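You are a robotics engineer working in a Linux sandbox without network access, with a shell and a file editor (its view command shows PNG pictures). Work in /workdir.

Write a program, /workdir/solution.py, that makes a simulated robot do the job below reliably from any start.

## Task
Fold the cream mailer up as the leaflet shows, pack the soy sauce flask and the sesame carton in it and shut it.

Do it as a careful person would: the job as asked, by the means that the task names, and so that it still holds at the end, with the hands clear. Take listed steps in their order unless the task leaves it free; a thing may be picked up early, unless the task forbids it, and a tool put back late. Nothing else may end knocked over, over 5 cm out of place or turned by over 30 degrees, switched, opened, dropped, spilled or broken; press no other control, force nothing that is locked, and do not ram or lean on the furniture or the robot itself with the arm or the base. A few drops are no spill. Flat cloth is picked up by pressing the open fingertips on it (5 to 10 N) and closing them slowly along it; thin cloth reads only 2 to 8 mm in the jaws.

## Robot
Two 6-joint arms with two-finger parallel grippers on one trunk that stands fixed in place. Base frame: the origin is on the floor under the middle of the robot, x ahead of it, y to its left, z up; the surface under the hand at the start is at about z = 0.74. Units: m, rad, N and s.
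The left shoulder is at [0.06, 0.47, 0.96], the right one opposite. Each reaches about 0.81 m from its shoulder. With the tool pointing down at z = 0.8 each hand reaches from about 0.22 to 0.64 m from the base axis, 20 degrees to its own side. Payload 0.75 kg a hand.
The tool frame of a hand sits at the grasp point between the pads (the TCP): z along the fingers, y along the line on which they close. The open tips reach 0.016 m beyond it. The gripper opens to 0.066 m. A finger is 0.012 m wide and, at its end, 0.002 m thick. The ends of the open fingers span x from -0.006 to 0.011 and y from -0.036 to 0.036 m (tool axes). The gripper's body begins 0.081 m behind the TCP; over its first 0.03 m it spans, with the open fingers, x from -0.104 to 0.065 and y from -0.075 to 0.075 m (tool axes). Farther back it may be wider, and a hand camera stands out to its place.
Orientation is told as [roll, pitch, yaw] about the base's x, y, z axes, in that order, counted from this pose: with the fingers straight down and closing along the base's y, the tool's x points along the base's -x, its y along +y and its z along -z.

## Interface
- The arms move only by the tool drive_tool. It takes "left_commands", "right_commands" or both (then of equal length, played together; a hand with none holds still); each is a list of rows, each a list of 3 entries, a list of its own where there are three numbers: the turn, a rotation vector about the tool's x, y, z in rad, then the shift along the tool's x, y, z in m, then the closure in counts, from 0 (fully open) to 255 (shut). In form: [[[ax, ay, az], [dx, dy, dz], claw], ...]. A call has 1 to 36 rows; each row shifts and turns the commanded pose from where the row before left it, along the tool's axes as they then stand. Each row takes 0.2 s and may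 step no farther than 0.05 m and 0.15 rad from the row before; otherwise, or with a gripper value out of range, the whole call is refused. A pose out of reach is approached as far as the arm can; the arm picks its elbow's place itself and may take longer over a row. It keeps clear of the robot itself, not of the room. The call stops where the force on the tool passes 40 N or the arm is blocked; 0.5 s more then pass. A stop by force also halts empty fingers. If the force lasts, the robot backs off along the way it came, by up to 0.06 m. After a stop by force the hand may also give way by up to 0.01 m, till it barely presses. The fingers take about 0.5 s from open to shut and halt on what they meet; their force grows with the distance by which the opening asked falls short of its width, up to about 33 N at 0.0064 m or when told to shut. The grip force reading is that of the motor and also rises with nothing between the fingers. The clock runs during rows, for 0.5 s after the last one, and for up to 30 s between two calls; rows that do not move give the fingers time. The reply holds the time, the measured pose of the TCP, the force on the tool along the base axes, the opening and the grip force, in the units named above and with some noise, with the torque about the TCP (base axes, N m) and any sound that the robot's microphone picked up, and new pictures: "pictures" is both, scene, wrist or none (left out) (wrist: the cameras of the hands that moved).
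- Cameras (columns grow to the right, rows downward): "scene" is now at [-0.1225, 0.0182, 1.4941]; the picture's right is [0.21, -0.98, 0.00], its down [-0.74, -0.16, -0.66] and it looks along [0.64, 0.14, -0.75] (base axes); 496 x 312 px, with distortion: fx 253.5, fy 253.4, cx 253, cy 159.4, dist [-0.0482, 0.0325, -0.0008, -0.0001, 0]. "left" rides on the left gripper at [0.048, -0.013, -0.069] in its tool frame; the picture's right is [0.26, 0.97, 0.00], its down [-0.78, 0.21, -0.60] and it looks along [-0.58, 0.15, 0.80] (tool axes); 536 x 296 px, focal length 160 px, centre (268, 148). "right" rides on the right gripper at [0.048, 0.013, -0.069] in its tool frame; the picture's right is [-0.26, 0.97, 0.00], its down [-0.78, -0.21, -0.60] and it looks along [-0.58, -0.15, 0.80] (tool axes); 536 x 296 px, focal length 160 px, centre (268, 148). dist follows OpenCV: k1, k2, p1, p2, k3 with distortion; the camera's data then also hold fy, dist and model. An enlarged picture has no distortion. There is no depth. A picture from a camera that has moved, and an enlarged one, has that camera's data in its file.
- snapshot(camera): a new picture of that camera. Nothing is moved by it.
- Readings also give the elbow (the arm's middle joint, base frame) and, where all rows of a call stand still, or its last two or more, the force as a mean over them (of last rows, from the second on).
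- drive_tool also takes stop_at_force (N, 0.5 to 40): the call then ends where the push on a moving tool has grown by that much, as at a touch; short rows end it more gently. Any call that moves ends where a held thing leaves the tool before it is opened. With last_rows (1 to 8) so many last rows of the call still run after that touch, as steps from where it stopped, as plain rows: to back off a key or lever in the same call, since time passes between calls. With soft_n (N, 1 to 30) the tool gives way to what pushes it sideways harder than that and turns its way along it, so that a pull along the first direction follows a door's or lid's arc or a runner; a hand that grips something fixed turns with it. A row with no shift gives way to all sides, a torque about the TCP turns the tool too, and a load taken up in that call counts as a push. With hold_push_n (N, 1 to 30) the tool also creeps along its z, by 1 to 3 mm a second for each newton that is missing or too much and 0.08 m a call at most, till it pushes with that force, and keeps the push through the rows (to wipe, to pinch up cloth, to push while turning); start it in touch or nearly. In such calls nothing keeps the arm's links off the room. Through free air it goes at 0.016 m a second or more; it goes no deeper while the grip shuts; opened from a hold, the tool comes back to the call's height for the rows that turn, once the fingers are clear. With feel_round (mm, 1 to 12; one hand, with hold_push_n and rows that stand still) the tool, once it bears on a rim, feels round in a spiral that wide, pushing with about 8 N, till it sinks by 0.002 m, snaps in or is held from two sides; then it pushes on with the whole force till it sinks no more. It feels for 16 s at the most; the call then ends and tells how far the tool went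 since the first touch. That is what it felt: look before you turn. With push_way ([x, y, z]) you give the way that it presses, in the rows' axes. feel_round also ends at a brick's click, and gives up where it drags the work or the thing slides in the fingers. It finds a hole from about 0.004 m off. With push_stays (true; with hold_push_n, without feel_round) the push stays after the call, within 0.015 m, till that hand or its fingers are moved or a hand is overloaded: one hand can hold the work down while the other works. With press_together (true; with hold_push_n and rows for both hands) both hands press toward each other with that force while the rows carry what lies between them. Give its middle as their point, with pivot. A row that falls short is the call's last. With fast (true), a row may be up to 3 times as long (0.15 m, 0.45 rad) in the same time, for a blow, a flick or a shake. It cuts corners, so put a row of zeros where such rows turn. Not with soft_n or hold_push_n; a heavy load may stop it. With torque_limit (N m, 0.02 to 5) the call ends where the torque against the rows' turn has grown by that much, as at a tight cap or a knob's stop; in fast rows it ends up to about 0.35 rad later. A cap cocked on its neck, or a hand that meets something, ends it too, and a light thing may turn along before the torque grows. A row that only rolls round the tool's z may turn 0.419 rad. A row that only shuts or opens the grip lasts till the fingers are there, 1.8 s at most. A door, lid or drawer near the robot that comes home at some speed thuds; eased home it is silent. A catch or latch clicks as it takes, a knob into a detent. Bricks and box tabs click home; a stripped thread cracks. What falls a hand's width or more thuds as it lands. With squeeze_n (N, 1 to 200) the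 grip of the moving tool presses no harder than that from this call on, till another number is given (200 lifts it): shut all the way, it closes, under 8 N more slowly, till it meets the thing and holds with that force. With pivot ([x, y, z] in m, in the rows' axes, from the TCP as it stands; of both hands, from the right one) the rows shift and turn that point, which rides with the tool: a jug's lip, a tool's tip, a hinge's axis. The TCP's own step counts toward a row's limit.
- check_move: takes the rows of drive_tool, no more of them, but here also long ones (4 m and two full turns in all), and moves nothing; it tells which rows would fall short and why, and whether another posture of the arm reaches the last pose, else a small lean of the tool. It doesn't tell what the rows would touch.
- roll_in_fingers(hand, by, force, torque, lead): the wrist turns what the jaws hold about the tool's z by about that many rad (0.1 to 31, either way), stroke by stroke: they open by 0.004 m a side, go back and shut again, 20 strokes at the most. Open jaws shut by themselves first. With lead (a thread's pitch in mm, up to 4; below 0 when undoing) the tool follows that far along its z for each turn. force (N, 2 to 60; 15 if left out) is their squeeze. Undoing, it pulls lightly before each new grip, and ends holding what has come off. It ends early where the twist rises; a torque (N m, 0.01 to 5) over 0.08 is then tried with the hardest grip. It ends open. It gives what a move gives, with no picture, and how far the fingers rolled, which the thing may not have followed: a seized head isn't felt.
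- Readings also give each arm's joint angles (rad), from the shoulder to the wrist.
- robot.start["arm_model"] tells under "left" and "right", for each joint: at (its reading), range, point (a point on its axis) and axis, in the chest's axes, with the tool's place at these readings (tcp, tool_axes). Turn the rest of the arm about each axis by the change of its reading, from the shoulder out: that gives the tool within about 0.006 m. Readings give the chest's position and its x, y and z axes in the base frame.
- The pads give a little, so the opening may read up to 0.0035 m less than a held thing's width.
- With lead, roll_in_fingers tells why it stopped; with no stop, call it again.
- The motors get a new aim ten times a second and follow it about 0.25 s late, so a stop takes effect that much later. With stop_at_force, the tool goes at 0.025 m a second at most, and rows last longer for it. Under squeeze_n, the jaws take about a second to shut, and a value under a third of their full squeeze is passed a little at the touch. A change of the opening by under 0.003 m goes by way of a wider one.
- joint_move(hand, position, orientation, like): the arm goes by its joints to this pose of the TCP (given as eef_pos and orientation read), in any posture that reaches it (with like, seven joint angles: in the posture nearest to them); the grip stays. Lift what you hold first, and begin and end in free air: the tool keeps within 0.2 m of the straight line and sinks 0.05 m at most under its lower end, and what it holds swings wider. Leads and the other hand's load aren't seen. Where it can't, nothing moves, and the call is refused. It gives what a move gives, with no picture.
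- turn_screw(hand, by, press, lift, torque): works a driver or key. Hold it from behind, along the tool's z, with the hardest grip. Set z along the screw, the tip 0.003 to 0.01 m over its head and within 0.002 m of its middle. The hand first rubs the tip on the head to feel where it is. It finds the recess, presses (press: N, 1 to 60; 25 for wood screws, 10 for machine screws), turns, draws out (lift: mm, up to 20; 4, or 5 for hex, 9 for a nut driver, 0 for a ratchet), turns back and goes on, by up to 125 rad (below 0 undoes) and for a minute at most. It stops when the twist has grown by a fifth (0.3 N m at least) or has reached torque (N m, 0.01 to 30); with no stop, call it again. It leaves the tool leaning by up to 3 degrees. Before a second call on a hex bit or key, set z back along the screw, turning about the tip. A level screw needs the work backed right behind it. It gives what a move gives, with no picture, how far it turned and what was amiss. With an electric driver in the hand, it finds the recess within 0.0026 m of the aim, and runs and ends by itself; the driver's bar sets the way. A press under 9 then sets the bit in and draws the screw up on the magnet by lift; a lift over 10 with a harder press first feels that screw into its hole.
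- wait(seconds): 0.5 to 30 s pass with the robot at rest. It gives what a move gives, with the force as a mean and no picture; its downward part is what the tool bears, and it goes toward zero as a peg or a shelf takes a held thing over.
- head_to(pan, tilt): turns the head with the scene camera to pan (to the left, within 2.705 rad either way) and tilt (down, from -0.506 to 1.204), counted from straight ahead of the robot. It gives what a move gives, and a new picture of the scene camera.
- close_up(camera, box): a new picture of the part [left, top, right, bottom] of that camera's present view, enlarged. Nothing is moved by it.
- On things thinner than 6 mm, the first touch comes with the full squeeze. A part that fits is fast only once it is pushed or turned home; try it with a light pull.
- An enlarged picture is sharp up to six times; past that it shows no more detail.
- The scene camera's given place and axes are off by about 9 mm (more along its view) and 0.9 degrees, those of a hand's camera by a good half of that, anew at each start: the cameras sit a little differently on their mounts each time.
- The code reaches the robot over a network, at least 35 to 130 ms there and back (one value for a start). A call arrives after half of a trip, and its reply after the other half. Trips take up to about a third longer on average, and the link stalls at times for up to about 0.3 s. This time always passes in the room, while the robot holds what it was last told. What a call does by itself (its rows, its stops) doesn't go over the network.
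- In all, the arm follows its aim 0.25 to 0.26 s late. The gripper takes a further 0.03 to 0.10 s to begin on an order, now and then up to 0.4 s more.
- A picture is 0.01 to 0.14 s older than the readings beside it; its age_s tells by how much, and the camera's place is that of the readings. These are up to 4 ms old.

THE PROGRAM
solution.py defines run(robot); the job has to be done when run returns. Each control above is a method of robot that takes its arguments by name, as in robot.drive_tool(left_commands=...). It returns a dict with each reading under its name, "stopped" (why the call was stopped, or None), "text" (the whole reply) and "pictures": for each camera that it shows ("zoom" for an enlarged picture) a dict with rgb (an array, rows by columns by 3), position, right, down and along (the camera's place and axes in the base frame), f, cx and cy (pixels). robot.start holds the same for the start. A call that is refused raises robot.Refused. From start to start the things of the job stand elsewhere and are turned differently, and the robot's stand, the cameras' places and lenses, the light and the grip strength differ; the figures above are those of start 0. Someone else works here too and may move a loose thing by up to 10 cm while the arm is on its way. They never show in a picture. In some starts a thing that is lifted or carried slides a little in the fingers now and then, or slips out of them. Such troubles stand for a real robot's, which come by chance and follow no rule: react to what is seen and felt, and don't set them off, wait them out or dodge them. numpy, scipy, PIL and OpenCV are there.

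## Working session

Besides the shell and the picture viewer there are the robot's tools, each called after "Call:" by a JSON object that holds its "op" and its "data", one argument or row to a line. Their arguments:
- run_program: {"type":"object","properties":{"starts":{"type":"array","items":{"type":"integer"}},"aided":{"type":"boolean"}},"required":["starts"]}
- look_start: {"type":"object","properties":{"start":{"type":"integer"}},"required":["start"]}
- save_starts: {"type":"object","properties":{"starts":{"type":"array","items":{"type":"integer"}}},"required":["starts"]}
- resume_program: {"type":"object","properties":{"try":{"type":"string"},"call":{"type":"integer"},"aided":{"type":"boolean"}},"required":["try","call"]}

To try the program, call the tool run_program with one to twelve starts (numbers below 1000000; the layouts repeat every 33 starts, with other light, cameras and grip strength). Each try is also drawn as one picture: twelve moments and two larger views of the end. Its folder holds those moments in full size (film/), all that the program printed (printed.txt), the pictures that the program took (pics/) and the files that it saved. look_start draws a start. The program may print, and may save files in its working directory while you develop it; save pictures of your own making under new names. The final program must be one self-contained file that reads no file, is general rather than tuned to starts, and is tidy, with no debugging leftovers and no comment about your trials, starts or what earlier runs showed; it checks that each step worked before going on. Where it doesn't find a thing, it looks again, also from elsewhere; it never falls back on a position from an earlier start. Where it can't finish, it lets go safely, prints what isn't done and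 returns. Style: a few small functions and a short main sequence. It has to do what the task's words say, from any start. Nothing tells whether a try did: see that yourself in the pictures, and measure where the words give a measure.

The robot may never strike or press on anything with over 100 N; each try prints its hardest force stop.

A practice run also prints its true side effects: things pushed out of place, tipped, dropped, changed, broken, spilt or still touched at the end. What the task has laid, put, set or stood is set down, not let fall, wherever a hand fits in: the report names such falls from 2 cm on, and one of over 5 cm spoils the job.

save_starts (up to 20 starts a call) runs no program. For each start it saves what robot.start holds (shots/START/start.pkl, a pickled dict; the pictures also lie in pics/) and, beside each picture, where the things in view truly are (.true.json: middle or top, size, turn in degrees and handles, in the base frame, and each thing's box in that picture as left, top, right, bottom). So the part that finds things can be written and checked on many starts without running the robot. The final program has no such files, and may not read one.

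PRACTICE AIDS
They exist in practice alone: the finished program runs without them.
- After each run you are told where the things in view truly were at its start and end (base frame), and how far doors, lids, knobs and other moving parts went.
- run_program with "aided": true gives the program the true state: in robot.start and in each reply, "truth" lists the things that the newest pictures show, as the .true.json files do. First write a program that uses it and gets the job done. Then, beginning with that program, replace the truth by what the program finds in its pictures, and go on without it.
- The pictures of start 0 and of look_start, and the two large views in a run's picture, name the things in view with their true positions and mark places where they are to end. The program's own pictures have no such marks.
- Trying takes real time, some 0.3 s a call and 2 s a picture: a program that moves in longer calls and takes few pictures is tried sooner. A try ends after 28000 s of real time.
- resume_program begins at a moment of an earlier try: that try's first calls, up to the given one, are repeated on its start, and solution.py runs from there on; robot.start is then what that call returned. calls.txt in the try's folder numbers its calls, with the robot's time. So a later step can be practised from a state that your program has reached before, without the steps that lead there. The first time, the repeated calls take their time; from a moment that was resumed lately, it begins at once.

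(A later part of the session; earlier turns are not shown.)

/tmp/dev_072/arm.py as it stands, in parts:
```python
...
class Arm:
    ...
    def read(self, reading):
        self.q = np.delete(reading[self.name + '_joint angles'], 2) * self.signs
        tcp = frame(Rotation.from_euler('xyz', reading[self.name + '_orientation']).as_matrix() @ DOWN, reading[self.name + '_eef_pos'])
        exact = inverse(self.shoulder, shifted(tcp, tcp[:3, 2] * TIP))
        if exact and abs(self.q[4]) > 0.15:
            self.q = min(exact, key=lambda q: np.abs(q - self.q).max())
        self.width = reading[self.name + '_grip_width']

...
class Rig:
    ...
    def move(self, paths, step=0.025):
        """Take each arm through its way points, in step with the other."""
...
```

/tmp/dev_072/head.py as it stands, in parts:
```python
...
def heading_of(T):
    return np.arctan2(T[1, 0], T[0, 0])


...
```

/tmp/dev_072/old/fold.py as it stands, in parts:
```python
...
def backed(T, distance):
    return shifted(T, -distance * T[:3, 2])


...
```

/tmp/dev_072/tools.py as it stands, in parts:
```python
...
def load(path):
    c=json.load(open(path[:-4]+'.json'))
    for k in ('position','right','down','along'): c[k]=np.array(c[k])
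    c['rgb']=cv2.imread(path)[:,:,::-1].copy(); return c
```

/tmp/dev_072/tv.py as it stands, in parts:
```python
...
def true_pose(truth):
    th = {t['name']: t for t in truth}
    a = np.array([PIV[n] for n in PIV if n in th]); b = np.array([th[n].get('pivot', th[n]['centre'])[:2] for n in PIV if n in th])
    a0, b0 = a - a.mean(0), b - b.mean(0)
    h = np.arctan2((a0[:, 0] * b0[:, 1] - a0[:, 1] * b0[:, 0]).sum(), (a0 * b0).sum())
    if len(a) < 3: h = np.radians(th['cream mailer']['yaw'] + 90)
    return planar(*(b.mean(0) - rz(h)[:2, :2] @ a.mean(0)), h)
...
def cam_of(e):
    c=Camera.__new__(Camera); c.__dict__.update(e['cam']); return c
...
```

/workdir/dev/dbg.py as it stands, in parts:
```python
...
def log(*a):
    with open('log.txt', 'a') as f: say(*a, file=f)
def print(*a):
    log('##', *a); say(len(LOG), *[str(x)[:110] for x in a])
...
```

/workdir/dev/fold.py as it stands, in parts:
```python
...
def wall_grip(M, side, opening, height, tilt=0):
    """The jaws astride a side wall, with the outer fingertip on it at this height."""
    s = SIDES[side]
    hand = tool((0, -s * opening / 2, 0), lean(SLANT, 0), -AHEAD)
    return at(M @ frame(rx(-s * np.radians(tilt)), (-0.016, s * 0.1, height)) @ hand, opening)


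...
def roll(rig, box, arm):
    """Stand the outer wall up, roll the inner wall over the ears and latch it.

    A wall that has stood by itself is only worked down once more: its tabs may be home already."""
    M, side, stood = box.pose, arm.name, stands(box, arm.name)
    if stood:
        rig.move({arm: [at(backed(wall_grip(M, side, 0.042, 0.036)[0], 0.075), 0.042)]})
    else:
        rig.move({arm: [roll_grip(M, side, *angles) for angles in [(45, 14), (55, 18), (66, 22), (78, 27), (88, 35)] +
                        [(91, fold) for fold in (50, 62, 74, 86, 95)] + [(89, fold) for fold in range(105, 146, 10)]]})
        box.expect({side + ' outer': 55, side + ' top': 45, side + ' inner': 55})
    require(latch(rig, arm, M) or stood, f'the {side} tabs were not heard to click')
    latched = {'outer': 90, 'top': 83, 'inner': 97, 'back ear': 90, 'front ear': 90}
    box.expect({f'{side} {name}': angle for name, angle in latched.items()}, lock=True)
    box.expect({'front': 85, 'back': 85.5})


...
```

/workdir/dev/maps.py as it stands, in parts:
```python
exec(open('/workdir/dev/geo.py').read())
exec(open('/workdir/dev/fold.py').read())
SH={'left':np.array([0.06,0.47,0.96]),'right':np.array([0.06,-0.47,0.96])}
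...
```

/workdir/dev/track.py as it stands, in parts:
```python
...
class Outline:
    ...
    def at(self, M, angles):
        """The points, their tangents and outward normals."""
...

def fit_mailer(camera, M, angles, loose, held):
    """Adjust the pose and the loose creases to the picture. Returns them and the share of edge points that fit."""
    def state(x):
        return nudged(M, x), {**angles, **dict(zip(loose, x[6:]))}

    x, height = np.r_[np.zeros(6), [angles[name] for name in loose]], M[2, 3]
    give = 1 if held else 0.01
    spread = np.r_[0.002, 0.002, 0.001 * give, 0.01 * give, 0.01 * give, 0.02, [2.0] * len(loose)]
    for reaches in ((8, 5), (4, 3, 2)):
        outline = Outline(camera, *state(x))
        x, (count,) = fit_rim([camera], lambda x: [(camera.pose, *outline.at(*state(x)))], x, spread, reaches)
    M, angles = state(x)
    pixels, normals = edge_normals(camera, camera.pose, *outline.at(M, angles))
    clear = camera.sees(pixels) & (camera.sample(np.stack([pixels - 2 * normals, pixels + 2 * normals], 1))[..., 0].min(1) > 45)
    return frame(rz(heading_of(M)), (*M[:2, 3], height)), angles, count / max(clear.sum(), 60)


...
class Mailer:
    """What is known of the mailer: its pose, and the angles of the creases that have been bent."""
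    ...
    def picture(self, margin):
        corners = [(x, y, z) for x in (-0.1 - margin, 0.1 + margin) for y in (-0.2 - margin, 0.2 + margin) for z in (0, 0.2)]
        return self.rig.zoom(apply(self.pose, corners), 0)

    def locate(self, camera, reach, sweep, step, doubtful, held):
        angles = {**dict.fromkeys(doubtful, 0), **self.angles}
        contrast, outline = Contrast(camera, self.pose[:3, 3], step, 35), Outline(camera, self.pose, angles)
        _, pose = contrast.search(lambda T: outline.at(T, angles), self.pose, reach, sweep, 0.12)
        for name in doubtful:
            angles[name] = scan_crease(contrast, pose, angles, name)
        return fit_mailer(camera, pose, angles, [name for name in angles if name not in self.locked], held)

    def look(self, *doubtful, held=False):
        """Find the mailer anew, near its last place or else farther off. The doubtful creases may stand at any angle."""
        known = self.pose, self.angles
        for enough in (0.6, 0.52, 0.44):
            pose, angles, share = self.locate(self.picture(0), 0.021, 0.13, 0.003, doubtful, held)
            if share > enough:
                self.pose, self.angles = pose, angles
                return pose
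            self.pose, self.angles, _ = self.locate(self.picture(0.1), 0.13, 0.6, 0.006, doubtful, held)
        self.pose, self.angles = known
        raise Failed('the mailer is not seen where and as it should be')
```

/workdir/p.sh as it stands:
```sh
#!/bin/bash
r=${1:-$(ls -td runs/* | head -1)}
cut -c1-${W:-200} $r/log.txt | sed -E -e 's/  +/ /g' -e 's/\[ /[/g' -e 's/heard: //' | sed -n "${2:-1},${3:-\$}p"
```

```bash
cd /workdir && cat dev/dbg.py v.py
```

```text
import pickle, sys, time, traceback
np.set_printoptions(precision=4, suppress=True, linewidth=200)
LOG, DATA, G = [], [], {}
say = print
SHOW = {'draw_blank', 'roll', 'latch', 'put', 'shut_lid', 'tuck_flap', 'take_wall', 'fold_right_ears', 'bring_box'}
def log(*a):
    with open('log.txt', 'a') as f: say(*a, file=f)
def print(*a):
    log('##', *a); say(len(LOG), *[str(x)[:110] for x in a])
def short(n):
    return ''.join(w[0] for w in n.split()) if ' ' in n else n[:2] if n in ('lid', 'flap') else n[0]
def panel_name(n):
    return n[13:].replace('wall top', 'top').replace(' wall', '').replace('lid wing', 'wing').replace('tuck flap', 'flap')
PIV = {'cream mailer': (0, 0), 'cream mailer front wall': (-0.059, 0), 'cream mailer back wall': (0.059, 0), 'cream mailer left outer wall': (0, 0.0982), 'cream mailer right outer wall': (0, -0.0982)}
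def true_pose(truth):
    th = {t['name']: t for t in truth}
    if 'cream mailer' not in th: return None
    a = np.array([PIV[n] for n in PIV if n in th]); b = np.array([th[n].get('pivot', th[n]['centre'])[:2] for n in PIV if n in th])
    a0, b0 = a - a.mean(0), b - b.mean(0)
    h = np.arctan2((a0[:, 0] * b0[:, 1] - a0[:, 1] * b0[:, 0]).sum(), (a0 * b0).sum())
    if len(a) < 3: h = np.radians(th['cream mailer']['yaw'] + 90)
    return planar(*(b.mean(0) - rz(h)[:2, :2] @ a.mean(0)), h)
def where(depth=2):
    f = sys._getframe(depth)
    while f.f_code.co_name in ('touch', 'insist', 'try_move', '<listcomp>', '<genexpr>', 'check_ear', 'hover'): f = f.f_back
    return f.f_code.co_name, f.f_lineno
def keep(label, cam, more='', **k):
    rig, box = G['rig'], G.get('box'); truth = G.get('truth') or []; s = ''
    if box:
        T = true_pose(truth); inv = np.linalg.inv(box.pose)
        if T is not None:
            if 'W' not in G: G['W'] = box.pose @ np.linalg.inv(T)
            d = inv @ G['W'] @ T
            s = ' d=%.0f,%.0f,%.1f t%.0f' % (*d[:2, 3] * 1000, np.degrees(heading_of(d)), next(t['tilt'] for t in truth if t['name'] == 'cream mailer'))
        old = G.setdefault('now', {})
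        for t in truth:
            if 'now' in t and abs(t['now'] - old.get(t['name'], 0)) > 3.5: s += ' %s=%.0f' % (short(panel_name(t['name'])), t['now']); old[t['name']] = t['now']
        s += ' | ' + ' '.join('%s%d,%d,%d w%.1f' % (a.name[0].upper(), *(1000 * (inv @ a.pose)[:3, 3]).round(), 1000 * a.width) for a in rig.arms if np.abs((inv @ a.pose)[1, 3]) < 0.26)
    log(len(LOG), label, '%.0fs' % G.get('t', 0), s, more, G.pop('heard', ''))
    LOG.append(dict(label=label, cam=dict(cam.__dict__), M=box and box.pose, angles=box and dict(box.angles), truth=truth, W=G.get('W'), hands=[(a.pose, a.width, a.side) for a in rig.arms], **k))
class Spy:
    def __init__(self, robot): self.robot, self.start, self.Refused = robot, robot.start, robot.Refused
    def __getattr__(self, name):
        def call(**k):
            r = getattr(self.robot, name)(**k)
            if r.get('pictures'): G['truth'] = r.get('truth')
            G['t'] = r.get('t', G.get('t', 0))
            if r.get('stopped'): log('  STOP', re.sub(r'stopped in |hand|stops so far.*', '', r['stopped'])[:70])
            G['heard'] = G.get('heard', '') + ' '.join(re.findall('heard:.*', r['text']))
            return r
        return call
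def wrap(cls, name):
    def deco(f):
        old = getattr(cls, name); setattr(cls, name, lambda self, *a, **k: f(old, self, *a, **k))
    return deco
@wrap(Rig, '__init__')
def _(old, self, robot): old(self, Spy(robot)); G.clear(); G['rig'] = self
@wrap(Mailer, '__init__')
def _(old, self, *a): old(self, *a); G['box'] = self
@wrap(Mailer, 'locate')
def _(old, self, cam, *a):
    r = old(self, cam, *a); G['cam'], G['share'] = cam, r[2]
    if r[2] < 0.55 or a[0] > 0.1: keep('relocate', cam, 'fit %.2f' % r[2], found=r)
    return r
@wrap(Mailer, 'look')
def _(old, self, *a, **k):
    r = old(self, *a, **k)
    true = {panel_name(t['name']): t['now'] for t in G.get('truth') or [] if 'now' in t}
    keep('LOOK %s:%d' % where(3), G['cam'], 'fit %.2f ' % G['share'] + ' '.join('%s?%.0f' % (short(n), v) for n, v in self.angles.items() if n in a or abs(true.get(n, v) - v) > 4)); return r
@wrap(Item, 'match')
def _(old, self, cam, *a):
    score, T = r = old(self, cam, *a); t = next((t for t in G.get('truth') or [] if t['name'] == self.name), None); s = ''
    if t:
        d = np.linalg.inv(G['W'] @ frame(rz(np.radians(t['yaw'] + 90)), t['centre'])) @ T
        s = 'err %.0f,%.0f,%.0f z%.3f t%.0f' % (*1000 * d[:2, 3], np.degrees(heading_of(d)), t['foot_top_z'][0], t['tilt'])
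    keep('%s %s' % (self.name[-6:], where(3)[0]), cam, '%.2f %s' % (score, s), item=T); return r
@wrap(Rig, 'move')
def _(old, self, *a, **k):
    name, line = where(3)
    try: old(self, *a, **k)
    except Failed:
        keep('FAILED %s:%d' % (name, line), G['box'].picture(0)); raise
    if name in SHOW and sys._getframe(2).f_code.co_name not in ('insist', 'touch'): keep('%s:%d' % (name, line), G['box'].picture(0))
@wrap(Rig, 'note')
def _(old, self, reply):
    old(self, reply)
    for a in self.arms: DATA.append((a.name, a.command.copy(), a.q.copy(), np.array(reply[a.name + '_ft_force']), reply[a.name + '_torque'], a.press, a.lead.copy(), a.width, G.get('t')))
    return reply
_better = Stage.better
def better(self, *a):
    M = _better(self, *a)
    log('  place', M[:2, 3].round(3), np.degrees(heading_of(M)).round(), 'ease %.2f clear %.3f' % (self.ease(M), self.room.clearance(M, self.strips)), 'from %.2f' % self.ease(a[0])); return M
Stage.better = better
_let_go = let_go
def let_go(rig):
    if 'box' in G: keep('before let_go', G['box'].picture(0))
    _let_go(rig)
_run = run
def run(robot):
    try: _run(robot)
    except Exception as e:
        log(traceback.format_exc()); say('CRASH', repr(e)[:100], [f.name for f in traceback.extract_tb(e.__traceback__)][2:])
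    pickle.dump(LOG, open('log.pkl', 'wb')); pickle.dump(DATA, open('data.pkl', 'wb'))
_raise_ear = raise_ear
def raise_ear(rig, box, end, dip):
    r = _raise_ear(rig, box, end, dip); log('  bite', dip, r, '%.1f' % (1000 * [d[7] for d in DATA if d[0] == 'left'][-2])); return r
"view log pictures: v.py run [o] idx...  (o = overlay of the model's edges)"
import sys
exec(open('/workdir/dev/tv.py').read())
a=sys.argv[1:]; run=a.pop(0); ov=bool(a and a[0]=='o' and a.pop(0))
LOG=pickle.load(open(run+'/log.pkl','rb')); ims=[]
for i in map(int,a):
    e=LOG[i]; cam=cam_of(e)
    if ov:
        M,ang=e['found'][:2] if 'found' in e else (e['M'],e['angles'])
        ims.append(picture(cam,M,ang,f"{i} {e['label']}",k=1.3 if len(a)>1 else 2))
    else:
        img=cam.rgb[...,::-1].copy(); cv2.putText(img,f"{i} {e['label']}",(3,14),0,0.5,(0,0,255),1); ims.append(img)
H=max(i.shape[0] for i in ims); W=max(i.shape[1] for i in ims)
ims=[np.pad(i,((0,H-i.shape[0]),(0,W-i.shape[1]),(0,0))) for i in ims]
sheet(ims,3 if len(ims)>4 and not ov else min(2,len(ims)))
```

```bash
cd /workdir && W=200 ./p.sh runs/073_start330 40 105 | cut -c1-170; python3 v.py runs/073_start330 31 33 37 39 43 45 66 71 75
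```

```text
28 LOOK roll_left_side:1218 304s d=-1,0,0.2 t0 | L-12,207,130 w39.8 R78,-155,150 w40.6 fit 0.76 lo?44 
29 LOOK hold_panel:1015 311s d=-1,0,0.2 t0 | L-11,208,131 w39.8 R0,-189,101 w65.9 fit 0.74 lo?45 
30 LOOK hold_panel:1017 315s d=-1,0,0.0 t0 | L-12,205,132 w39.8 R-2,-190,6 w65.9 fit 0.73 lo?44 
31 LOOK nudge_front:1141 322s d=-1,-0,0.3 t0 f=86 | L-93,47,133 w0.3 R-2,-191,6 w65.8 fit 0.80 lo?45 
 STOP row 16 (left ): the held thing left the tool; the commanded pose is no
@@ inject deaf left
 STOP row 10 (left ): the held thing left the tool; the commanded pose is no
 STOP row 3 (left ): the held thing left the tool; the commanded pose is now
 STOP row 5 (left ): the held thing left the tool; the commanded pose is now
## roll_left_side: the left tabs were not heard to click
32 before let_go 373s d=1,2,-0.3 t2 lfe=90 li=102 lo=90 lt=77 b=84 | L-15,95,29 w12.5 R-1,-190,6 w65.8 click, click
33 LOOK roll_left_side:1218 388s d=-0,-0,0.2 t0 | L-155,246,263 w37.2 fit 0.82 lo?91 lfe?94 lt?47 li?56 
34 LOOK hold_panel:1015 394s d=-0,0,0.2 t0 | L-155,246,264 w37.2 R1,-186,103 w65.9 fit 0.80 lt?48 
35 LOOK hold_panel:1017 398s d=-1,0,0.3 t0 | L-155,244,264 w37.2 R-2,-190,6 w65.9 fit 0.78 li?57 
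36 LOOK nudge_front:1141 405s d=-1,0,0.1 t0 f=91 | L-95,48,131 w0.0 R-2,-190,6 w65.9 fit 0.81 rbe?-14 lt?51 li?59 
 STOP row 4 (left ): the force on the tool passed its limit at 58 N (the rea
37 FAILED _:1731 409s d=11,-0,-2.4 t0 | L-12,79,74 w41.4 R1,-191,7 w65.9 
## roll_left_side: a move was stopped: stopped in row 4 (left hand): the force on the tool passed its limit at 58 N (the readings are from after the stop); the commanded 
38 before let_go 409s d=11,-0,-2.4 t0 | L-12,79,74 w41.4 R1,-191,7 w65.9 
39 LOOK roll_left_side:1218 423s d=-0,0,-0.0 t0 | L-185,234,263 w65.7 fit 0.86 lo?91 lt?53 li?60 
40 LOOK hold_panel:1015 429s d=0,0,-0.1 t0 | L-185,234,264 w65.7 R0,-190,102 w65.9 fit 0.84 lt?54 
41 LOOK hold_panel:1017 434s d=-1,0,0.1 t0 | L-185,232,264 w65.7 R-2,-192,6 w65.8 fit 0.81 rbe?-12 li?62 
42 LOOK nudge_front:1141 441s d=-1,0,0.1 t0 | L-93,48,130 w0.0 R-2,-192,6 w65.9 fit 0.80 rbe?-12 lt?56 li?62 
 STOP row 4 (left ): the force on the tool passed its limit at 52 N (the rea
43 FAILED _:1731 445s d=14,0,-3.0 t0 | L-8,80,74 w41.6 R1,-193,7 w65.9 
## roll_left_side: a move was stopped: stopped in row 4 (left hand): the force on the tool passed its limit at 52 N (the readings are from after the stop); the commanded 
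44 before let_go 445s d=14,0,-3.2 t0 | L-8,80,74 w41.6 R1,-193,7 w65.9 
45 LOOK roll_left_side:1218 459s d=-0,0,0.0 t0 | L-218,217,263 w65.6 fit 0.84 lo?91 lt?55 li?61 
46 LOOK hold_panel:1015 465s d=-0,0,0.1 t0 | L-218,217,264 w65.6 R0,-189,105 w65.9 fit 0.82 lt?55 
47 LOOK hold_panel:1017 470s d=-1,-0,-0.0 t0 | L-220,213,264 w65.6 R-1,-193,6 w65.9 fit 0.82 li?61 
48 LOOK nudge_front:1141 477s d=-1,-0,0.4 t0 | L-94,49,128 w0.2 R-1,-193,6 w65.9 fit 0.79 lt?55 li?60 
 STOP row 1 (left ): the held thing left the tool; the commanded pose is now
 STOP row 4 (left ): the held thing left the tool; the commanded pose is now
49 LOOK roll_right_side:1264 523s d=-0,0,-0.1 t0 f=84 | L-39,92,107 w29.7 fit 0.82 ro?-0 lt?83 
50 LOOK take_wall:1232 525s d=-1,0,-0.1 t0 | L-35,91,104 w34.0 fit 0.82 lt?83 
51 LOOK take_wall:1236 529s d=-1,-0,-0.1 t0 | L-13,95,34 w8.3 fit 0.87 lt?83 li?97 
@@ inject slip
## roll_right_side: the mailer slipped
52 before let_go 534s d=-45,-75,36.4 t1 | L-114,-5,147 w0.0 thud
53 relocate 548s d=-45,-75,36.4 t1 | L-231,211,259 w24.7 fit 0.09 
54 relocate 548s d=-45,-75,36.4 t1 | L-231,211,259 w24.7 fit 0.95 
55 LOOK roll_right_side:1264 548s d=-0,-0,-0.4 t1 | fit 0.93 ro?4 lt?83 li?97 
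56 LOOK take_wall:1232 557s d=-0,-0,-0.5 t1 | L-34,92,97 w33.7 fit 0.78 lt?83 li?97 
57 LOOK take_wall:1236 561s d=-0,0,0.1 t0 | L-17,95,25 w8.5 fit 0.87 lt?83 li?97 
58 LOOK fold_right_ears:1249 563s d=-0,0,0.1 t0 | L-17,95,25 w8.5 fit 0.85 lt?83 li?97 
59 LOOK fold_right_ears:1253 582s d=0,0,-0.0 t2 rbe=84 | L-16,94,26 w8.6 R20,-169,98 w0.0 fit 0.77 rbe?84 lt?83 li?97 
60 LOOK fold_right_ears:1253 598s d=0,0,-0.1 t2 rfe=84 | L-15,95,26 w8.5 R-17,-164,96 w0.0 fit 0.75 rfe?85 lt?83 li?97 
 STOP row 15 (right ): the held thing left the tool; the commanded pose is n
@@ inject deaf right
 STOP row 2 (right ): the held thing left the tool; the commanded pose is no
## roll_right_side: the right tabs were not heard to click
61 before let_go 650s d=-0,-3,0.3 t0 rfe=90 ri=100 ro=90 rt=80 rbe=90 | L-18,92,24 w8.5 R-18,-96,23 w11.9 click, click
62 LOOK roll_right_side:1264 665s d=0,0,0.1 t0 | fit 0.93 ro?91 lt?83 
63 LOOK take_wall:1232 670s d=1,0,-0.1 t0 | L-32,93,97 w33.5 fit 0.72 lt?83 rt?45 ri?55 
64 LOOK take_wall:1236 673s d=1,-0,-0.2 t0 | L-13,95,26 w8.6 fit 0.77 rfe?85 rt?45 ri?55 
 STOP row 6 (right ): the force on the tool passed its limit at 40 N (the re
65 FAILED _:1731 682s d=13,5,3.6 t1 | L-8,99,26 w8.7 R-7,-75,59 w41.5 
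## roll_right_side: a move was stopped: stopped in row 6 (right hand): the force on the tool passed its limit at 40 N (the readings are from after the stop); the commande
66 before let_go 682s d=12,5,3.6 t1 | L-8,99,26 w8.7 R-7,-75,59 w41.5 
67 LOOK roll_right_side:1264 697s d=-0,0,-0.0 t0 | fit 0.88 ro?91 lt?83 
68 LOOK take_wall:1232 702s d=1,0,-0.1 t0 | L-32,94,101 w33.6 fit 0.73 lt?83 rt?46 ri?55 
69 LOOK take_wall:1236 705s d=1,-0,-0.3 t0 | L-16,95,25 w8.5 fit 0.73 rfe?85 lt?83 li?97 rt?46 ri?55 
 STOP row 6 (right ): the force on the tool passed its limit at 40 N (the re
70 FAILED _:1731 714s d=15,7,6.4 t0 | L-13,99,24 w9.3 R3,-77,72 w31.0 
## roll_right_side: a move was stopped: stopped in row 6 (right hand): the force on the tool passed its limit at 40 N (the readings are from after the stop); the commande
71 before let_go 714s d=15,7,6.4 t0 | L-13,99,24 w9.3 R3,-77,72 w31.0 
```

View /tmp/a.png

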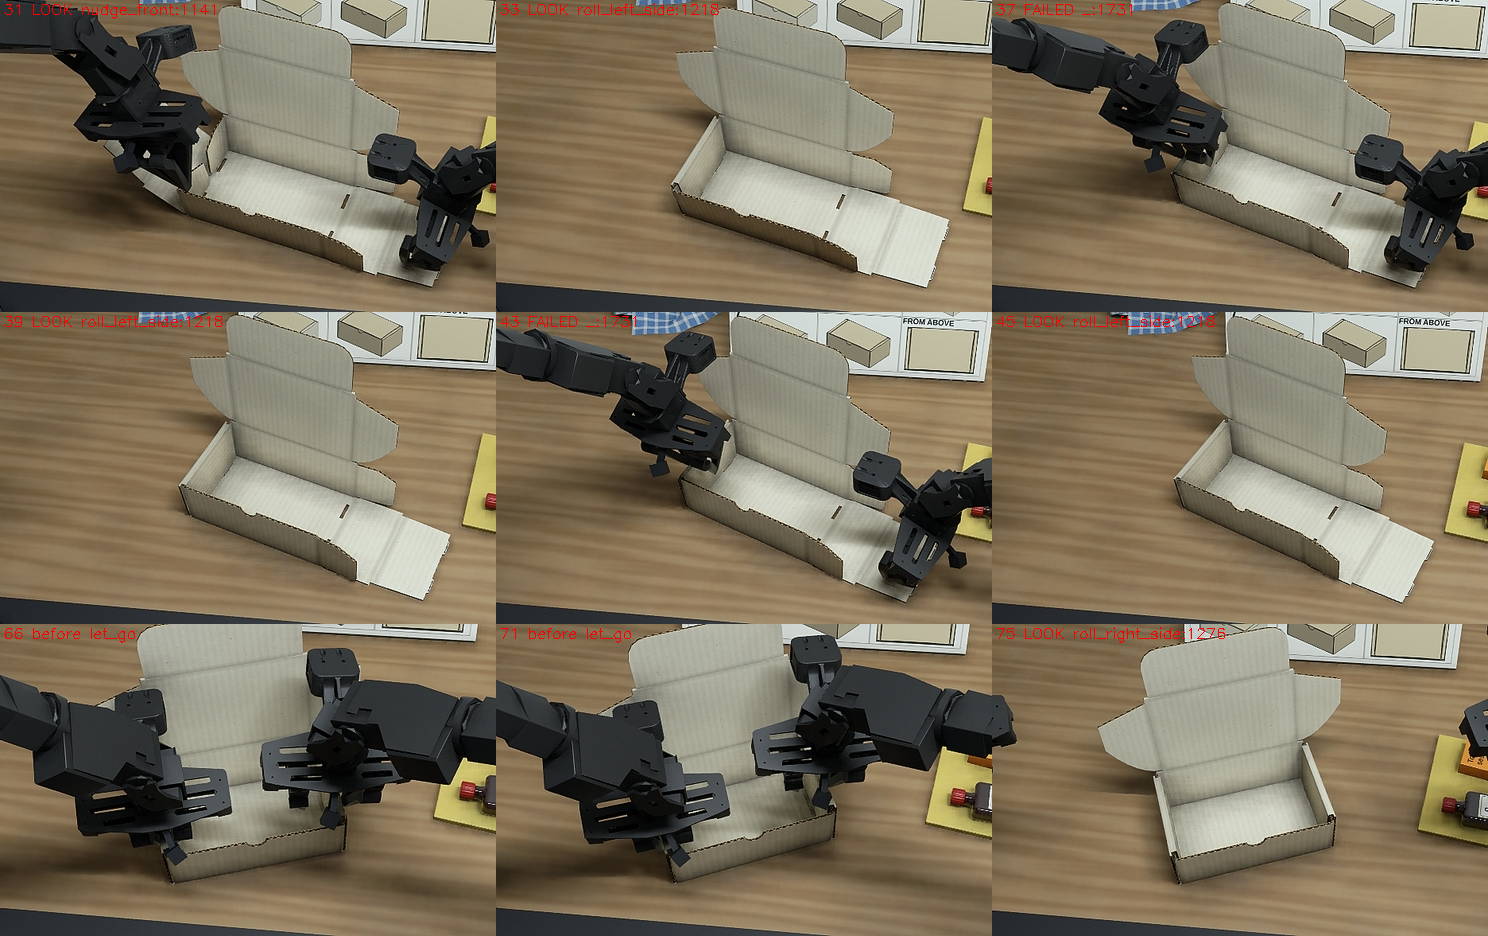

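```bash
cd /workdir && python3 - <<'E'
s=open('dev/fold.py').read()
old="""        rig.move({arm: [at(backed(wall_grip(M, side, 0.042, 0.036)[0], 0.075), 0.042)]})
"""
new="""        astride = wall_grip(M, side, 0.042, 0.036)[0]
        rig.move({arm: [at(backed(astride, 0.075), 0.062), astride]})
"""
assert old in s
open('dev/fold.py','w').write(s.replace(old,new))
E
W=200 ./p.sh runs/073_start18 | grep -v "held thing left" | sed -n '/inject slip/,$p' | cut -c1-150 | head -24; cat dev/tv.py | head -60
```

```text
@@ inject slip
## roll_right_side: the mailer slipped
47 before let_go 513s d=-6,-138,33.0 t5 | L-73,-62,136 w0.0 
48 relocate 527s d=-6,-138,33.0 t5 | L-145,146,259 w24.9 fit 0.07 
49 relocate 527s d=-6,-138,33.0 t5 | L-145,146,259 w24.9 fit 0.49 
50 relocate 527s d=-5,-7,-3.4 t5 | fit 0.45 
51 relocate 527s d=-5,-7,-3.4 t5 | fit 0.43 
52 relocate 527s d=-5,-7,-3.3 t5 | fit 0.44 
53 LOOK roll_right_side:1264 527s d=-7,-7,-3.0 t5 | fit 0.44 ro?5 
54 relocate 539s d=-7,-7,-3.0 t5 | L-34,95,99 w34.4 fit 0.30 
55 relocate 539s d=-7,-7,-3.0 t5 | L-34,95,99 w34.4 fit 0.41 
56 relocate 539s d=-5,-5,-3.0 t5 | L-32,97,99 w34.4 fit 0.35 
57 relocate 539s d=-5,-5,-3.0 t5 | L-32,97,99 w34.4 fit 0.41 
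58 relocate 539s d=-6,-5,-3.0 t5 | L-33,98,99 w34.4 fit 0.36 
59 relocate 539s d=-6,-5,-3.0 t5 | L-33,98,99 w34.4 fit 0.38 
## roll_right_side: the mailer is not seen where and as it should be
60 before let_go 539s d=-7,-7,-3.0 t5 | L-34,95,99 w34.4 
61 relocate 563s d=-7,-7,-3.0 t5 | fit 0.43 
62 relocate 563s d=-7,-7,-3.0 t5 | fit 0.45 
63 relocate 563s d=-4,-7,-3.3 t5 | fit 0.44 
64 relocate 563s d=-4,-7,-3.3 t5 | fit 0.45 
65 relocate 563s d=-4,-6,-3.3 t5 | fit 0.44 
66 relocate 563s d=-4,-6,-3.3 t5 | fit 0.45 
## roll_right_side: the mailer is not seen where and as it should be
import pickle,os,sys,glob,time
for f in 'head model vision arm calib track'.split(): exec(open('/workdir/dev/'+f+'.py').read())
np.set_printoptions(precision=1,suppress=True,linewidth=200)
PIV = {'cream mailer': (0, 0), 'cream mailer front wall': (-0.059, 0), 'cream mailer back wall': (0.059, 0), 'cream mailer left outer wall': (0, 0.0982), 'cream mailer right outer wall': (0, -0.0982)}
def true_pose(truth):
    th = {t['name']: t for t in truth}
    a = np.array([PIV[n] for n in PIV if n in th]); b = np.array([th[n].get('pivot', th[n]['centre'])[:2] for n in PIV if n in th])
    a0, b0 = a - a.mean(0), b - b.mean(0)
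    h = np.arctan2((a0[:, 0] * b0[:, 1] - a0[:, 1] * b0[:, 0]).sum(), (a0 * b0).sum())
    if len(a) < 3: h = np.radians(th['cream mailer']['yaw'] + 90)
    return planar(*(b.mean(0) - rz(h)[:2, :2] @ a.mean(0)), h)
def panel_name(n):
    return n[13:].replace('wall top', 'top').replace(' wall', '').replace('lid wing', 'wing').replace('tuck flap', 'flap')
def cam_of(e):
    c=Camera.__new__(Camera); c.__dict__.update(e['cam']); return c
def true_angles(e): return {panel_name(t['name']):t['now'] for t in e['truth'] if 'now' in t}
def picture(cam,M,ang,label='',k=2):
    img=cv2.resize(cam.rgb[...,::-1],None,fx=k,fy=k,interpolation=cv2.INTER_CUBIC); o=Outline(cam,M,ang); m=o.at(M,ang)
    px,n=edge_normals(cam,cam.pose,*m); f,_,ok=find_edges(cam,cam.pose,*m,2)
    for p,q,g in zip(px,f,ok):
        c=(0,200,0) if g and np.linalg.norm(p-q)<0.8 else (0,0,255) if g else (255,0,0)
        cv2.circle(img,tuple(np.int32(16*((p+.5)*k-.5))),24,c,-1,cv2.LINE_AA,4)
    cv2.putText(img,label,(3,14),0,0.5,(0,255,255),1); return img
def sheet(ims,cols=3,out='/tmp/a.png'):
    ims=list(ims)+[ims[0]*0]*(-len(ims)%cols)
    cv2.imwrite(out,np.vstack([np.hstack(ims[i:i+cols]) for i in range(0,len(ims),cols)]))
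def states(L):
    "yield (entry, nominal angles, loose, held)"
    a={}; n=0; prev=''
    for i,e in enumerate(L):
        lab=e['label']; use=lab in('over','raised','carried','released','held','ear done','let go','left done','open','packed','flap','wings','pinned','shut','end')
        if lab=='held' and prev=='peak': use=False
        if lab=='raised': a['left front ear' if 'back' in a else 'left back ear']=25
        if lab=='released' and prev=='held':
            end='front' if 'back' in a else 'back'; a.update({end:86,f'left {end} ear':3,f'right {end} ear':-10})
            if end=='front': a['back']=80
        if lab=='ear done':
            side='right' if 'left inner' in a else 'left'; end=prev.split()[0]; a[f'{side} {end} ear']=90
            if side=='left': a[end]=74
            else: use=False
        if lab=='lid' and 'left inner' not in a: a['back']=80
        if lab=='let go':
            if prev=='back nudged': a.update({'back':86,'front':80,'left outer':47})
            else: use=False
        if lab=='nudged': a['front']=87
        if lab=='left done': a.update({'left outer':90,'left top':83,'left inner':97,'front':85,'back':85.5})
        if lab=='open': a.update({'right outer':90,'right top':83,'right inner':97})
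        if lab=='squeezed' and 'right wing' not in a: a['right wing']=172
        if lab=='flap': a['flap']=63
        if lab=='wings': a.update({'left wing':100,'right wing':104})
        if lab=='shut': a.update({'lid':91,'flap':88,'back':90.5})
        held=lab=='left done' or (lab=='held' and prev in('lid','squeezed')) or lab=='flap'
        prev=lab
        if use:
            loose=[k for k in a if k.split()[-1] in('ear','wing','flap','lid') and not (k.endswith('ear') and k.split()[0]+' inner' in a)]
            if 'left inner' not in a: loose+=[k for k in ('front','back') if k in a]
            if 'back' in a and 'lid' not in a: loose.append('lid')
            if a.get('left outer')==47: loose.append('left outer')
            yield i,e,dict(a),loose,held
```

```bash
cd /workdir && export OMP_NUM_THREADS=1 && cat > /tmp/t1.py <<'E'
exec(open('/workdir/dev/tv.py').read())
LOG=pickle.load(open('/workdir/runs/073_start18/log.pkl','rb'))
class R: pass
for i in (50,54,56,61,63):
    e=LOG[i]; cam=cam_of(e)
    for held in (False,True):
        b=Mailer(None,e['M']); b.angles=dict(e['angles']); b.locked={k for k in b.angles if k.startswith('left') }
        T=e['W']@true_pose(e['truth'])
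        out=[]
        for k in range(3):
            b.pose,b.angles,sh=b.locate(cam,0.021,0.13,0.003,('right outer',),held)
            d=np.linalg.inv(b.pose)@T
            out.append('%.2f (%.0f,%.0f,%.1f) ro%.0f'%(sh,*d[:2,3]*1000,np.degrees(heading_of(d)),b['right outer']))
        print(i,held,out)
E
python3 /tmp/t1.py; python3 v.py runs/073_start18 o 53 56; cat dev/vision.py
```

```text
50 False ['0.45 (-7,-7,-3.0) ro5', '0.44 (-7,-7,-3.0) ro5', '0.44 (-7,-7,-3.0) ro5']
50 True ['0.91 (1,-0,0.2) ro4', '0.91 (1,-0,0.2) ro4', '0.91 (1,-0,0.2) ro4']
54 False ['0.30 (-7,-0,-3.0) ro4', '0.29 (-8,1,-3.1) ro4', '0.32 (-7,7,-2.8) ro5']
54 True ['0.42 (-5,4,-1.2) ro5', '0.42 (-3,4,-1.6) ro6', '0.41 (-3,4,-1.6) ro6']
56 False ['0.35 (-7,-1,-3.2) ro4', '0.35 (-7,-2,-3.3) ro4', '0.35 (-7,-2,-3.3) ro4']
56 True ['0.40 (-4,4,-1.3) ro5', '0.40 (-3,4,-1.6) ro6', '0.41 (-3,4,-1.7) ro6']
61 False ['0.43 (-7,-7,-3.0) ro5', '0.43 (-7,-7,-3.0) ro5', '0.43 (-7,-7,-3.0) ro5']
61 True ['0.92 (1,-0,0.2) ro4', '0.93 (1,-0,0.2) ro4', '0.92 (1,-0,0.2) ro4']
63 False ['0.44 (-7,-7,-3.0) ro5', '0.44 (-7,-7,-3.0) ro5', '0.44 (-7,-7,-3.0) ro5']
63 True ['0.91 (1,-0,0.2) ro4', '0.91 (1,-0,0.2) ro4', '0.91 (1,-0,0.2) ro4']

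# ---------------------------------------------------------------- cameras

class Camera:
    """A picture with the pose and lens that it was taken with."""

    def __init__(self, picture, pose=None):
        self.rgb = picture['rgb']
        self.size = np.array(self.rgb.shape[1::-1])
        self.focal = np.array([picture['f'], picture.get('fy', picture['f'])])
        self.centre = np.array([picture['cx'], picture['cy']])
        self.dist = picture.get('dist')
        axes = np.column_stack([picture['right'], picture['down'], picture['along']])
        self.pose = frame(Rotation.from_matrix(axes).as_matrix(), picture['position']) if pose is None else pose

    def project(self, points, pose=None):
        pose = self.pose if pose is None else pose
        d = (np.asarray(points, float) - pose[:3, 3]) @ pose[:3, :3]
        xy = d[..., :2] / np.maximum(d[..., 2:], 0.01)
        if self.dist is not None:
            r2 = np.minimum((xy ** 2).sum(-1, keepdims=True), 3)
            xy = xy * (1 + self.dist[0] * r2 + self.dist[1] * r2 ** 2)
        return xy * self.focal + self.centre

    def sees(self, pixels, margin=3):
        return np.all((pixels > margin) & (pixels < self.size - 1 - margin), -1)

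    def sample(self, pixels):
        return cv2.remap(self.rgb.astype(np.float32), np.float32(pixels), None, cv2.INTER_LINEAR)


def edge_normals(camera, pose, points, tangents, outward):
    """The pixels of points on edges, and the edges' outward normals in the picture."""
    pixels = camera.project(points, pose)
    along = camera.project(points + 0.001 * tangents, pose) - pixels
    normals = along[:, ::-1] * (-1, 1) / np.maximum(np.linalg.norm(along, axis=1, keepdims=True), 1e-9)
    return pixels, normals * np.sign(((camera.project(points + 0.001 * outward, pose) - pixels) * normals).sum(1, keepdims=True))


def find_edges(camera, pose, points, tangents, outward, reach):
    """Where the card's bright edge lies near each model point: pixels, their normals, and which were found."""
    pixels, normals = edge_normals(camera, pose, points, tangents, outward)
    steps = np.arange(-reach - 3, reach + 3.01, 0.5)
    colours = camera.sample(pixels[:, None] + steps[None, :, None] * normals[:, None])
    drop = cv2.GaussianBlur(colours[:, :-2, 2] - colours[:, 2:, 2], (5, 1), 1.0)
    k, i = drop[:, 5:-5].argmax(1) + 5, np.arange(len(points))
    before, peak, after = drop[i, k - 1], drop[i, k], drop[i, k + 1]
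    offset = steps[k + 1] + 0.5 * np.clip(0.5 * (before - after) / np.minimum(before - 2 * peak + after, -1e-6), -1, 1)
    found = pixels + offset[:, None] * normals
    beyond = colours[i, np.minimum(k + 7, len(steps) - 1)].max(1)
    return found, normals, (peak > 10) & (beyond > 45) & camera.sees(found)


def flat_rim(T):
    """The flat blank's edge points, their tangents and outward normals, for the mailer pose T."""
    points = apply(T, [(*p, CARD) for _, p, _ in RIM])
    outward = np.array([(*n, 0) for _, _, n in RIM]) @ T[:3, :3].T
    return points, np.cross(UP, outward), outward


def fit_rim(cameras, model, x, spread, reaches):
    """Adjust the parameters x so that the model's edges lie on those in the pictures.

    model(x) gives, for each picture, the camera's pose and the edge points, tangents and normals.
    Returns x and, for each picture, how many points fit."""
    origin = np.array(x, float)
    for reach in reaches:
        found = [find_edges(c, *m, reach) for c, m in zip(cameras, model(x))]

        def misses(x):
            return [((c.project(m[1][ok], m[0]) - pixels[ok]) * normals[ok]).sum(1)
                    for c, m, (pixels, normals, ok) in zip(cameras, model(x), found)]

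        def costs(x):
            miss = np.concatenate(misses(x)) / (reach / 5)
            return np.r_[np.sign(miss) * np.sqrt(np.log1p(miss ** 2)), (x - origin) / spread]

        x = least_squares(costs, x, x_scale=spread, max_nfev=8).x
    return x, [int((np.abs(m) < 0.8).sum()) for m in misses(x)]


def nudged(pose, x):
    return frame(turn(x[3:6]) @ pose[:3, :3], pose[:3, 3] + x[:3])


def locate_camera(camera, mailer):
    """The pose of a hand camera that sees the flat blank, and how many edge points fit it."""
    rim, best = flat_rim(mailer), (0, camera.pose)
    for guess in np.r_[np.zeros((1, 3)), 0.06 * np.eye(3), -0.06 * np.eye(3)]:
        x, (count,) = fit_rim([camera], lambda x: [(nudged(camera.pose, x), *rim)], np.r_[0, 0, 0, guess],
                              np.array([0.01] * 3 + [0.04] * 3), (20, 12, 8, 5, 3, 2))
        if count > best[0]:
            best = count, nudged(camera.pose, x)
    return best
```

View /tmp/a.png

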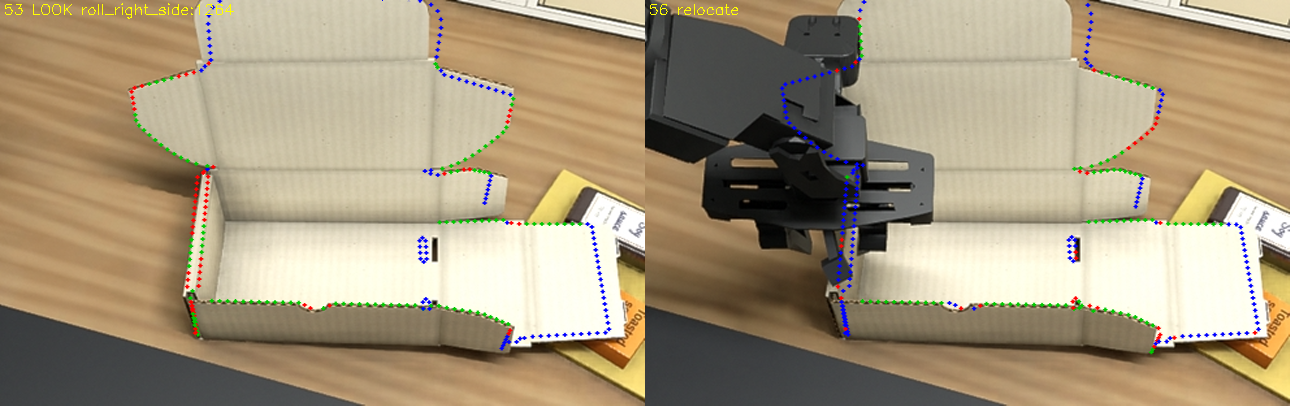

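```bash
cd /workdir && export OMP_NUM_THREADS=1 && python3 - <<'E'
s=open('dev/track.py').read()
old=s[s.index("        for enough in (0.6, 0.52, 0.44):"):s.index("        self.pose, self.angles = known")]
new="""        for enough, tipped in ((0.6, held), (0.52, True), (0.44, True)):
            pose, angles, share = self.locate(self.picture(0), 0.021, 0.13, 0.003, doubtful, tipped)
            if share > enough:
                self.pose, self.angles = pose, angles
                return pose
            self.pose, self.angles, _ = self.locate(self.picture(0.1), 0.13, 0.6, 0.006, doubtful, tipped)
"""
s=s.replace(old,new)
s=s.replace("def fit_mailer(camera, M, angles, loose, held):","def fit_mailer(camera, M, angles, loose, tipped):").replace("give = 1 if held else 0.01","give = 1 if tipped else 0.01")
s=s.replace("def locate(self, camera, reach, sweep, step, doubtful, held):","def locate(self, camera, reach, sweep, step, doubtful, tipped):").replace("if name not in self.locked], held)","if name not in self.locked], tipped)")
open('dev/track.py','w').write(s)
E
cat > /tmp/t1.py <<'E'
exec(open('/workdir/dev/tv.py').read())
LOG=pickle.load(open('/workdir/runs/073_start18/log.pkl','rb'))
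for i in (54,56):
    e=LOG[i]; cam=cam_of(e)
    for held in (False,True):
        T=e['W']@true_pose(e['truth'])
        b=Mailer(None,T); b.angles=dict(e['angles']); b.locked={k for k in b.angles if k.startswith('left') }
        out=[]
        for k in range(3):
            b.pose,b.angles,sh=b.locate(cam,0.021,0.13,0.003,(),held)
            d=np.linalg.inv(b.pose)@T
            out.append('%.2f (%.0f,%.0f,%.1f) ro%.0f'%(sh,*d[:2,3]*1000,np.degrees(heading_of(d)),b['right outer']))
        print(i,held,out)
E
python3 /tmp/t1.py; cat dev/plan.py
```

```text
54 False ['0.37 (-7,-2,-3.3) ro4', '0.37 (-7,-2,-3.3) ro4', '0.37 (-7,-2,-3.3) ro4']
54 True ['0.43 (-5,4,-1.3) ro5', '0.41 (-3,4,-1.7) ro6', '0.42 (-3,4,-1.7) ro6']
56 False ['0.30 (-8,2,-3.0) ro4', '0.33 (-7,7,-2.8) ro5', '0.31 (-8,3,-3.1) ro4']
56 True ['0.41 (-4,4,-1.3) ro6', '0.41 (-3,4,-1.7) ro6', '0.40 (-3,4,-1.8) ro6']

# ---------------------------------------------------------------- where to work

# What the mailer covers as it is folded: strips that reach so far to the front, the back and the right.
BOX = [(-0.06, 0.06, 0.11)]
WALLS_UP = [(-0.065, 0.065, 0.24)]
HALF_FLAT = WALLS_UP + [(-0.125, 0, 0.15)]
FLAT = HALF_FLAT + [(0, 0.22, 0.15), (0, 0.3, 0.085)]


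class Room:
    """The part of the table known to be free: as near and as far as the blank lay, and beside the board with the goods."""

    def __init__(self, blank, board):
        self.near, self.far = apply(blank, [(-0.145, 0, 0), (0.32, 0, 0)])[:, 0]
        self.board = np.array([(*point, TABLE) for point, _ in around(board, 0.01)])

    def beside_board(self, M, strips):
        x, y, _ = apply(np.linalg.inv(M), self.board).T
        return min(np.max([front - x, x - back, -right - y], 0).min() for front, back, right in strips)

    def clearance(self, M, strips):
        ends = M[0, 3] + M[0, 0] * np.array(strips)[:, :2]
        return min(self.beside_board(M, strips), ends.min() - self.near, self.far - ends.max())


class Stage:
    """A part of the job: the poses on the mailer that the arms must reach, what the mailer covers, and where it is best done."""

    def __init__(self, room, needs, strips, best=None):
        self.room, self.needs, self.strips = room, needs, strips
        self.place = best and self.better(planar(*best))

    def ease(self, M):
        return min(arm.ease(M @ T) for arm, T in self.needs)

    def cost(self, M):
        return 10 * max(0.2 - self.ease(M), 0) ** 2 + 150 * max(0.02 - self.room.clearance(M, self.strips), 0) ** 2

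    def better(self, M, pivot=(0, 0, 0), freedom=(1, 1, 1)):
        """A pose near M that is in easy reach and clear, come to by shifts (x, y) and a turn about the pivot, as far as these are free."""
        def moved(x):
            return M @ frame(rz(3 * x[2]), (x[0], x[1], 0) + pivot - rz(3 * x[2]) @ pivot)

        best, pivot = np.zeros(3), np.array(pivot)
        for step, count in ((0.03, 3), (0.015, 1), (0.008, 1), (0.004, 1)):
            grid = itertools.product(*(range(-count * free, count * free + 1) for free in freedom))
            best = min((best + step * np.array(d) for d in grid), key=lambda x: self.cost(moved(x)) + np.linalg.norm(x * (1, 1, 0.9)))
        return moved(best)

    def approach(self, M, t):
        """The pose at t (0 to 1) on the way from M to this stage's place, which swerves round the board."""
        poses = [shifted(between(M, self.place, t), y * LEFT) for y in np.linspace(0, 0.16 * t * (1 - t), 12)]
        return next((T for T in poses if self.room.beside_board(T, self.strips) > 0.018), poses[-1])


def swing_needs(arm, end, walls):
    return [(arm, ear_grip(end, wall)) for wall in walls]


def ear_needs(arm, end):
    return ([(arm, straddle(ENDS[end] * 0.09, EAR_TIP, 0.05, tilt)) for tilt in (0, 54)] +
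            [(arm, shifted(ear_grip(end, 0), (0, 0.045, z))) for z in (0, 0.05)] + swing_needs(arm, end, (0, 30)))


def side_needs(arm, height):
    ears = [shifted(ear_push(arm.name, end, 80, angle), height * UP) for end in ENDS for angle in (-28, 70, 155)]
    rolls = [roll_grip(np.eye(4), arm.name, *angles)[0] for angles in ((34, 14), (91, 50), (89, 145))]
    return [(arm, T) for T in ears + rolls + [wall_grip(np.eye(4), arm.name, 0.04, 0.02)[0]]]


def plan_stages(rig, box):
    L, R, here = *rig.arms, np.eye(4)
    room = Room(box.pose, find_board(rig))
    left = (swing_needs(L, 'front', (80, 120, 165)) + side_needs(L, 0) + [(L, panel_grip(outer, 0, 20)) for outer in (10, 90)] +
            [(R, tilted(here, tilt) @ lid_grip('right', wall, -12)) for tilt, wall in ((0, 76), (TILT, 90), (0, 104))] + [(R, PANEL_HOLD)])
    rest = ([(R, shifted(seat(z) @ ITEM_GRIP, -0.018 * AHEAD)) for z in (0.014, 0.1)] + [(R, BOX_PIN)] +
            [(arm, wing_grip(here, arm.name, angle)[0]) for arm in rig.arms for angle in (-35, 175)] +
            [(L, flap_grip(angle)) for angle in (0, 130)] + [(L, T) for T in tuck_entry(0)] +
            [(L, tuck_grip(here, *angles)[0]) for angles in ((51, 112), (92, 90, -5))])
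    return (Stage(room, ear_needs(L, 'back'), FLAT),
            Stage(room, swing_needs(L, 'back', (80, 120, 165)) + ear_needs(L, 'front'), HALF_FLAT, (0.43, 0.18, -0.26)),
            Stage(room, left, WALLS_UP, (0.39, 0.18, -0.23)),
            Stage(room, side_needs(R, LIFT) + rest, BOX, (0.355, 0.115, 0.23)),
            Stage(room, rest, BOX))
```

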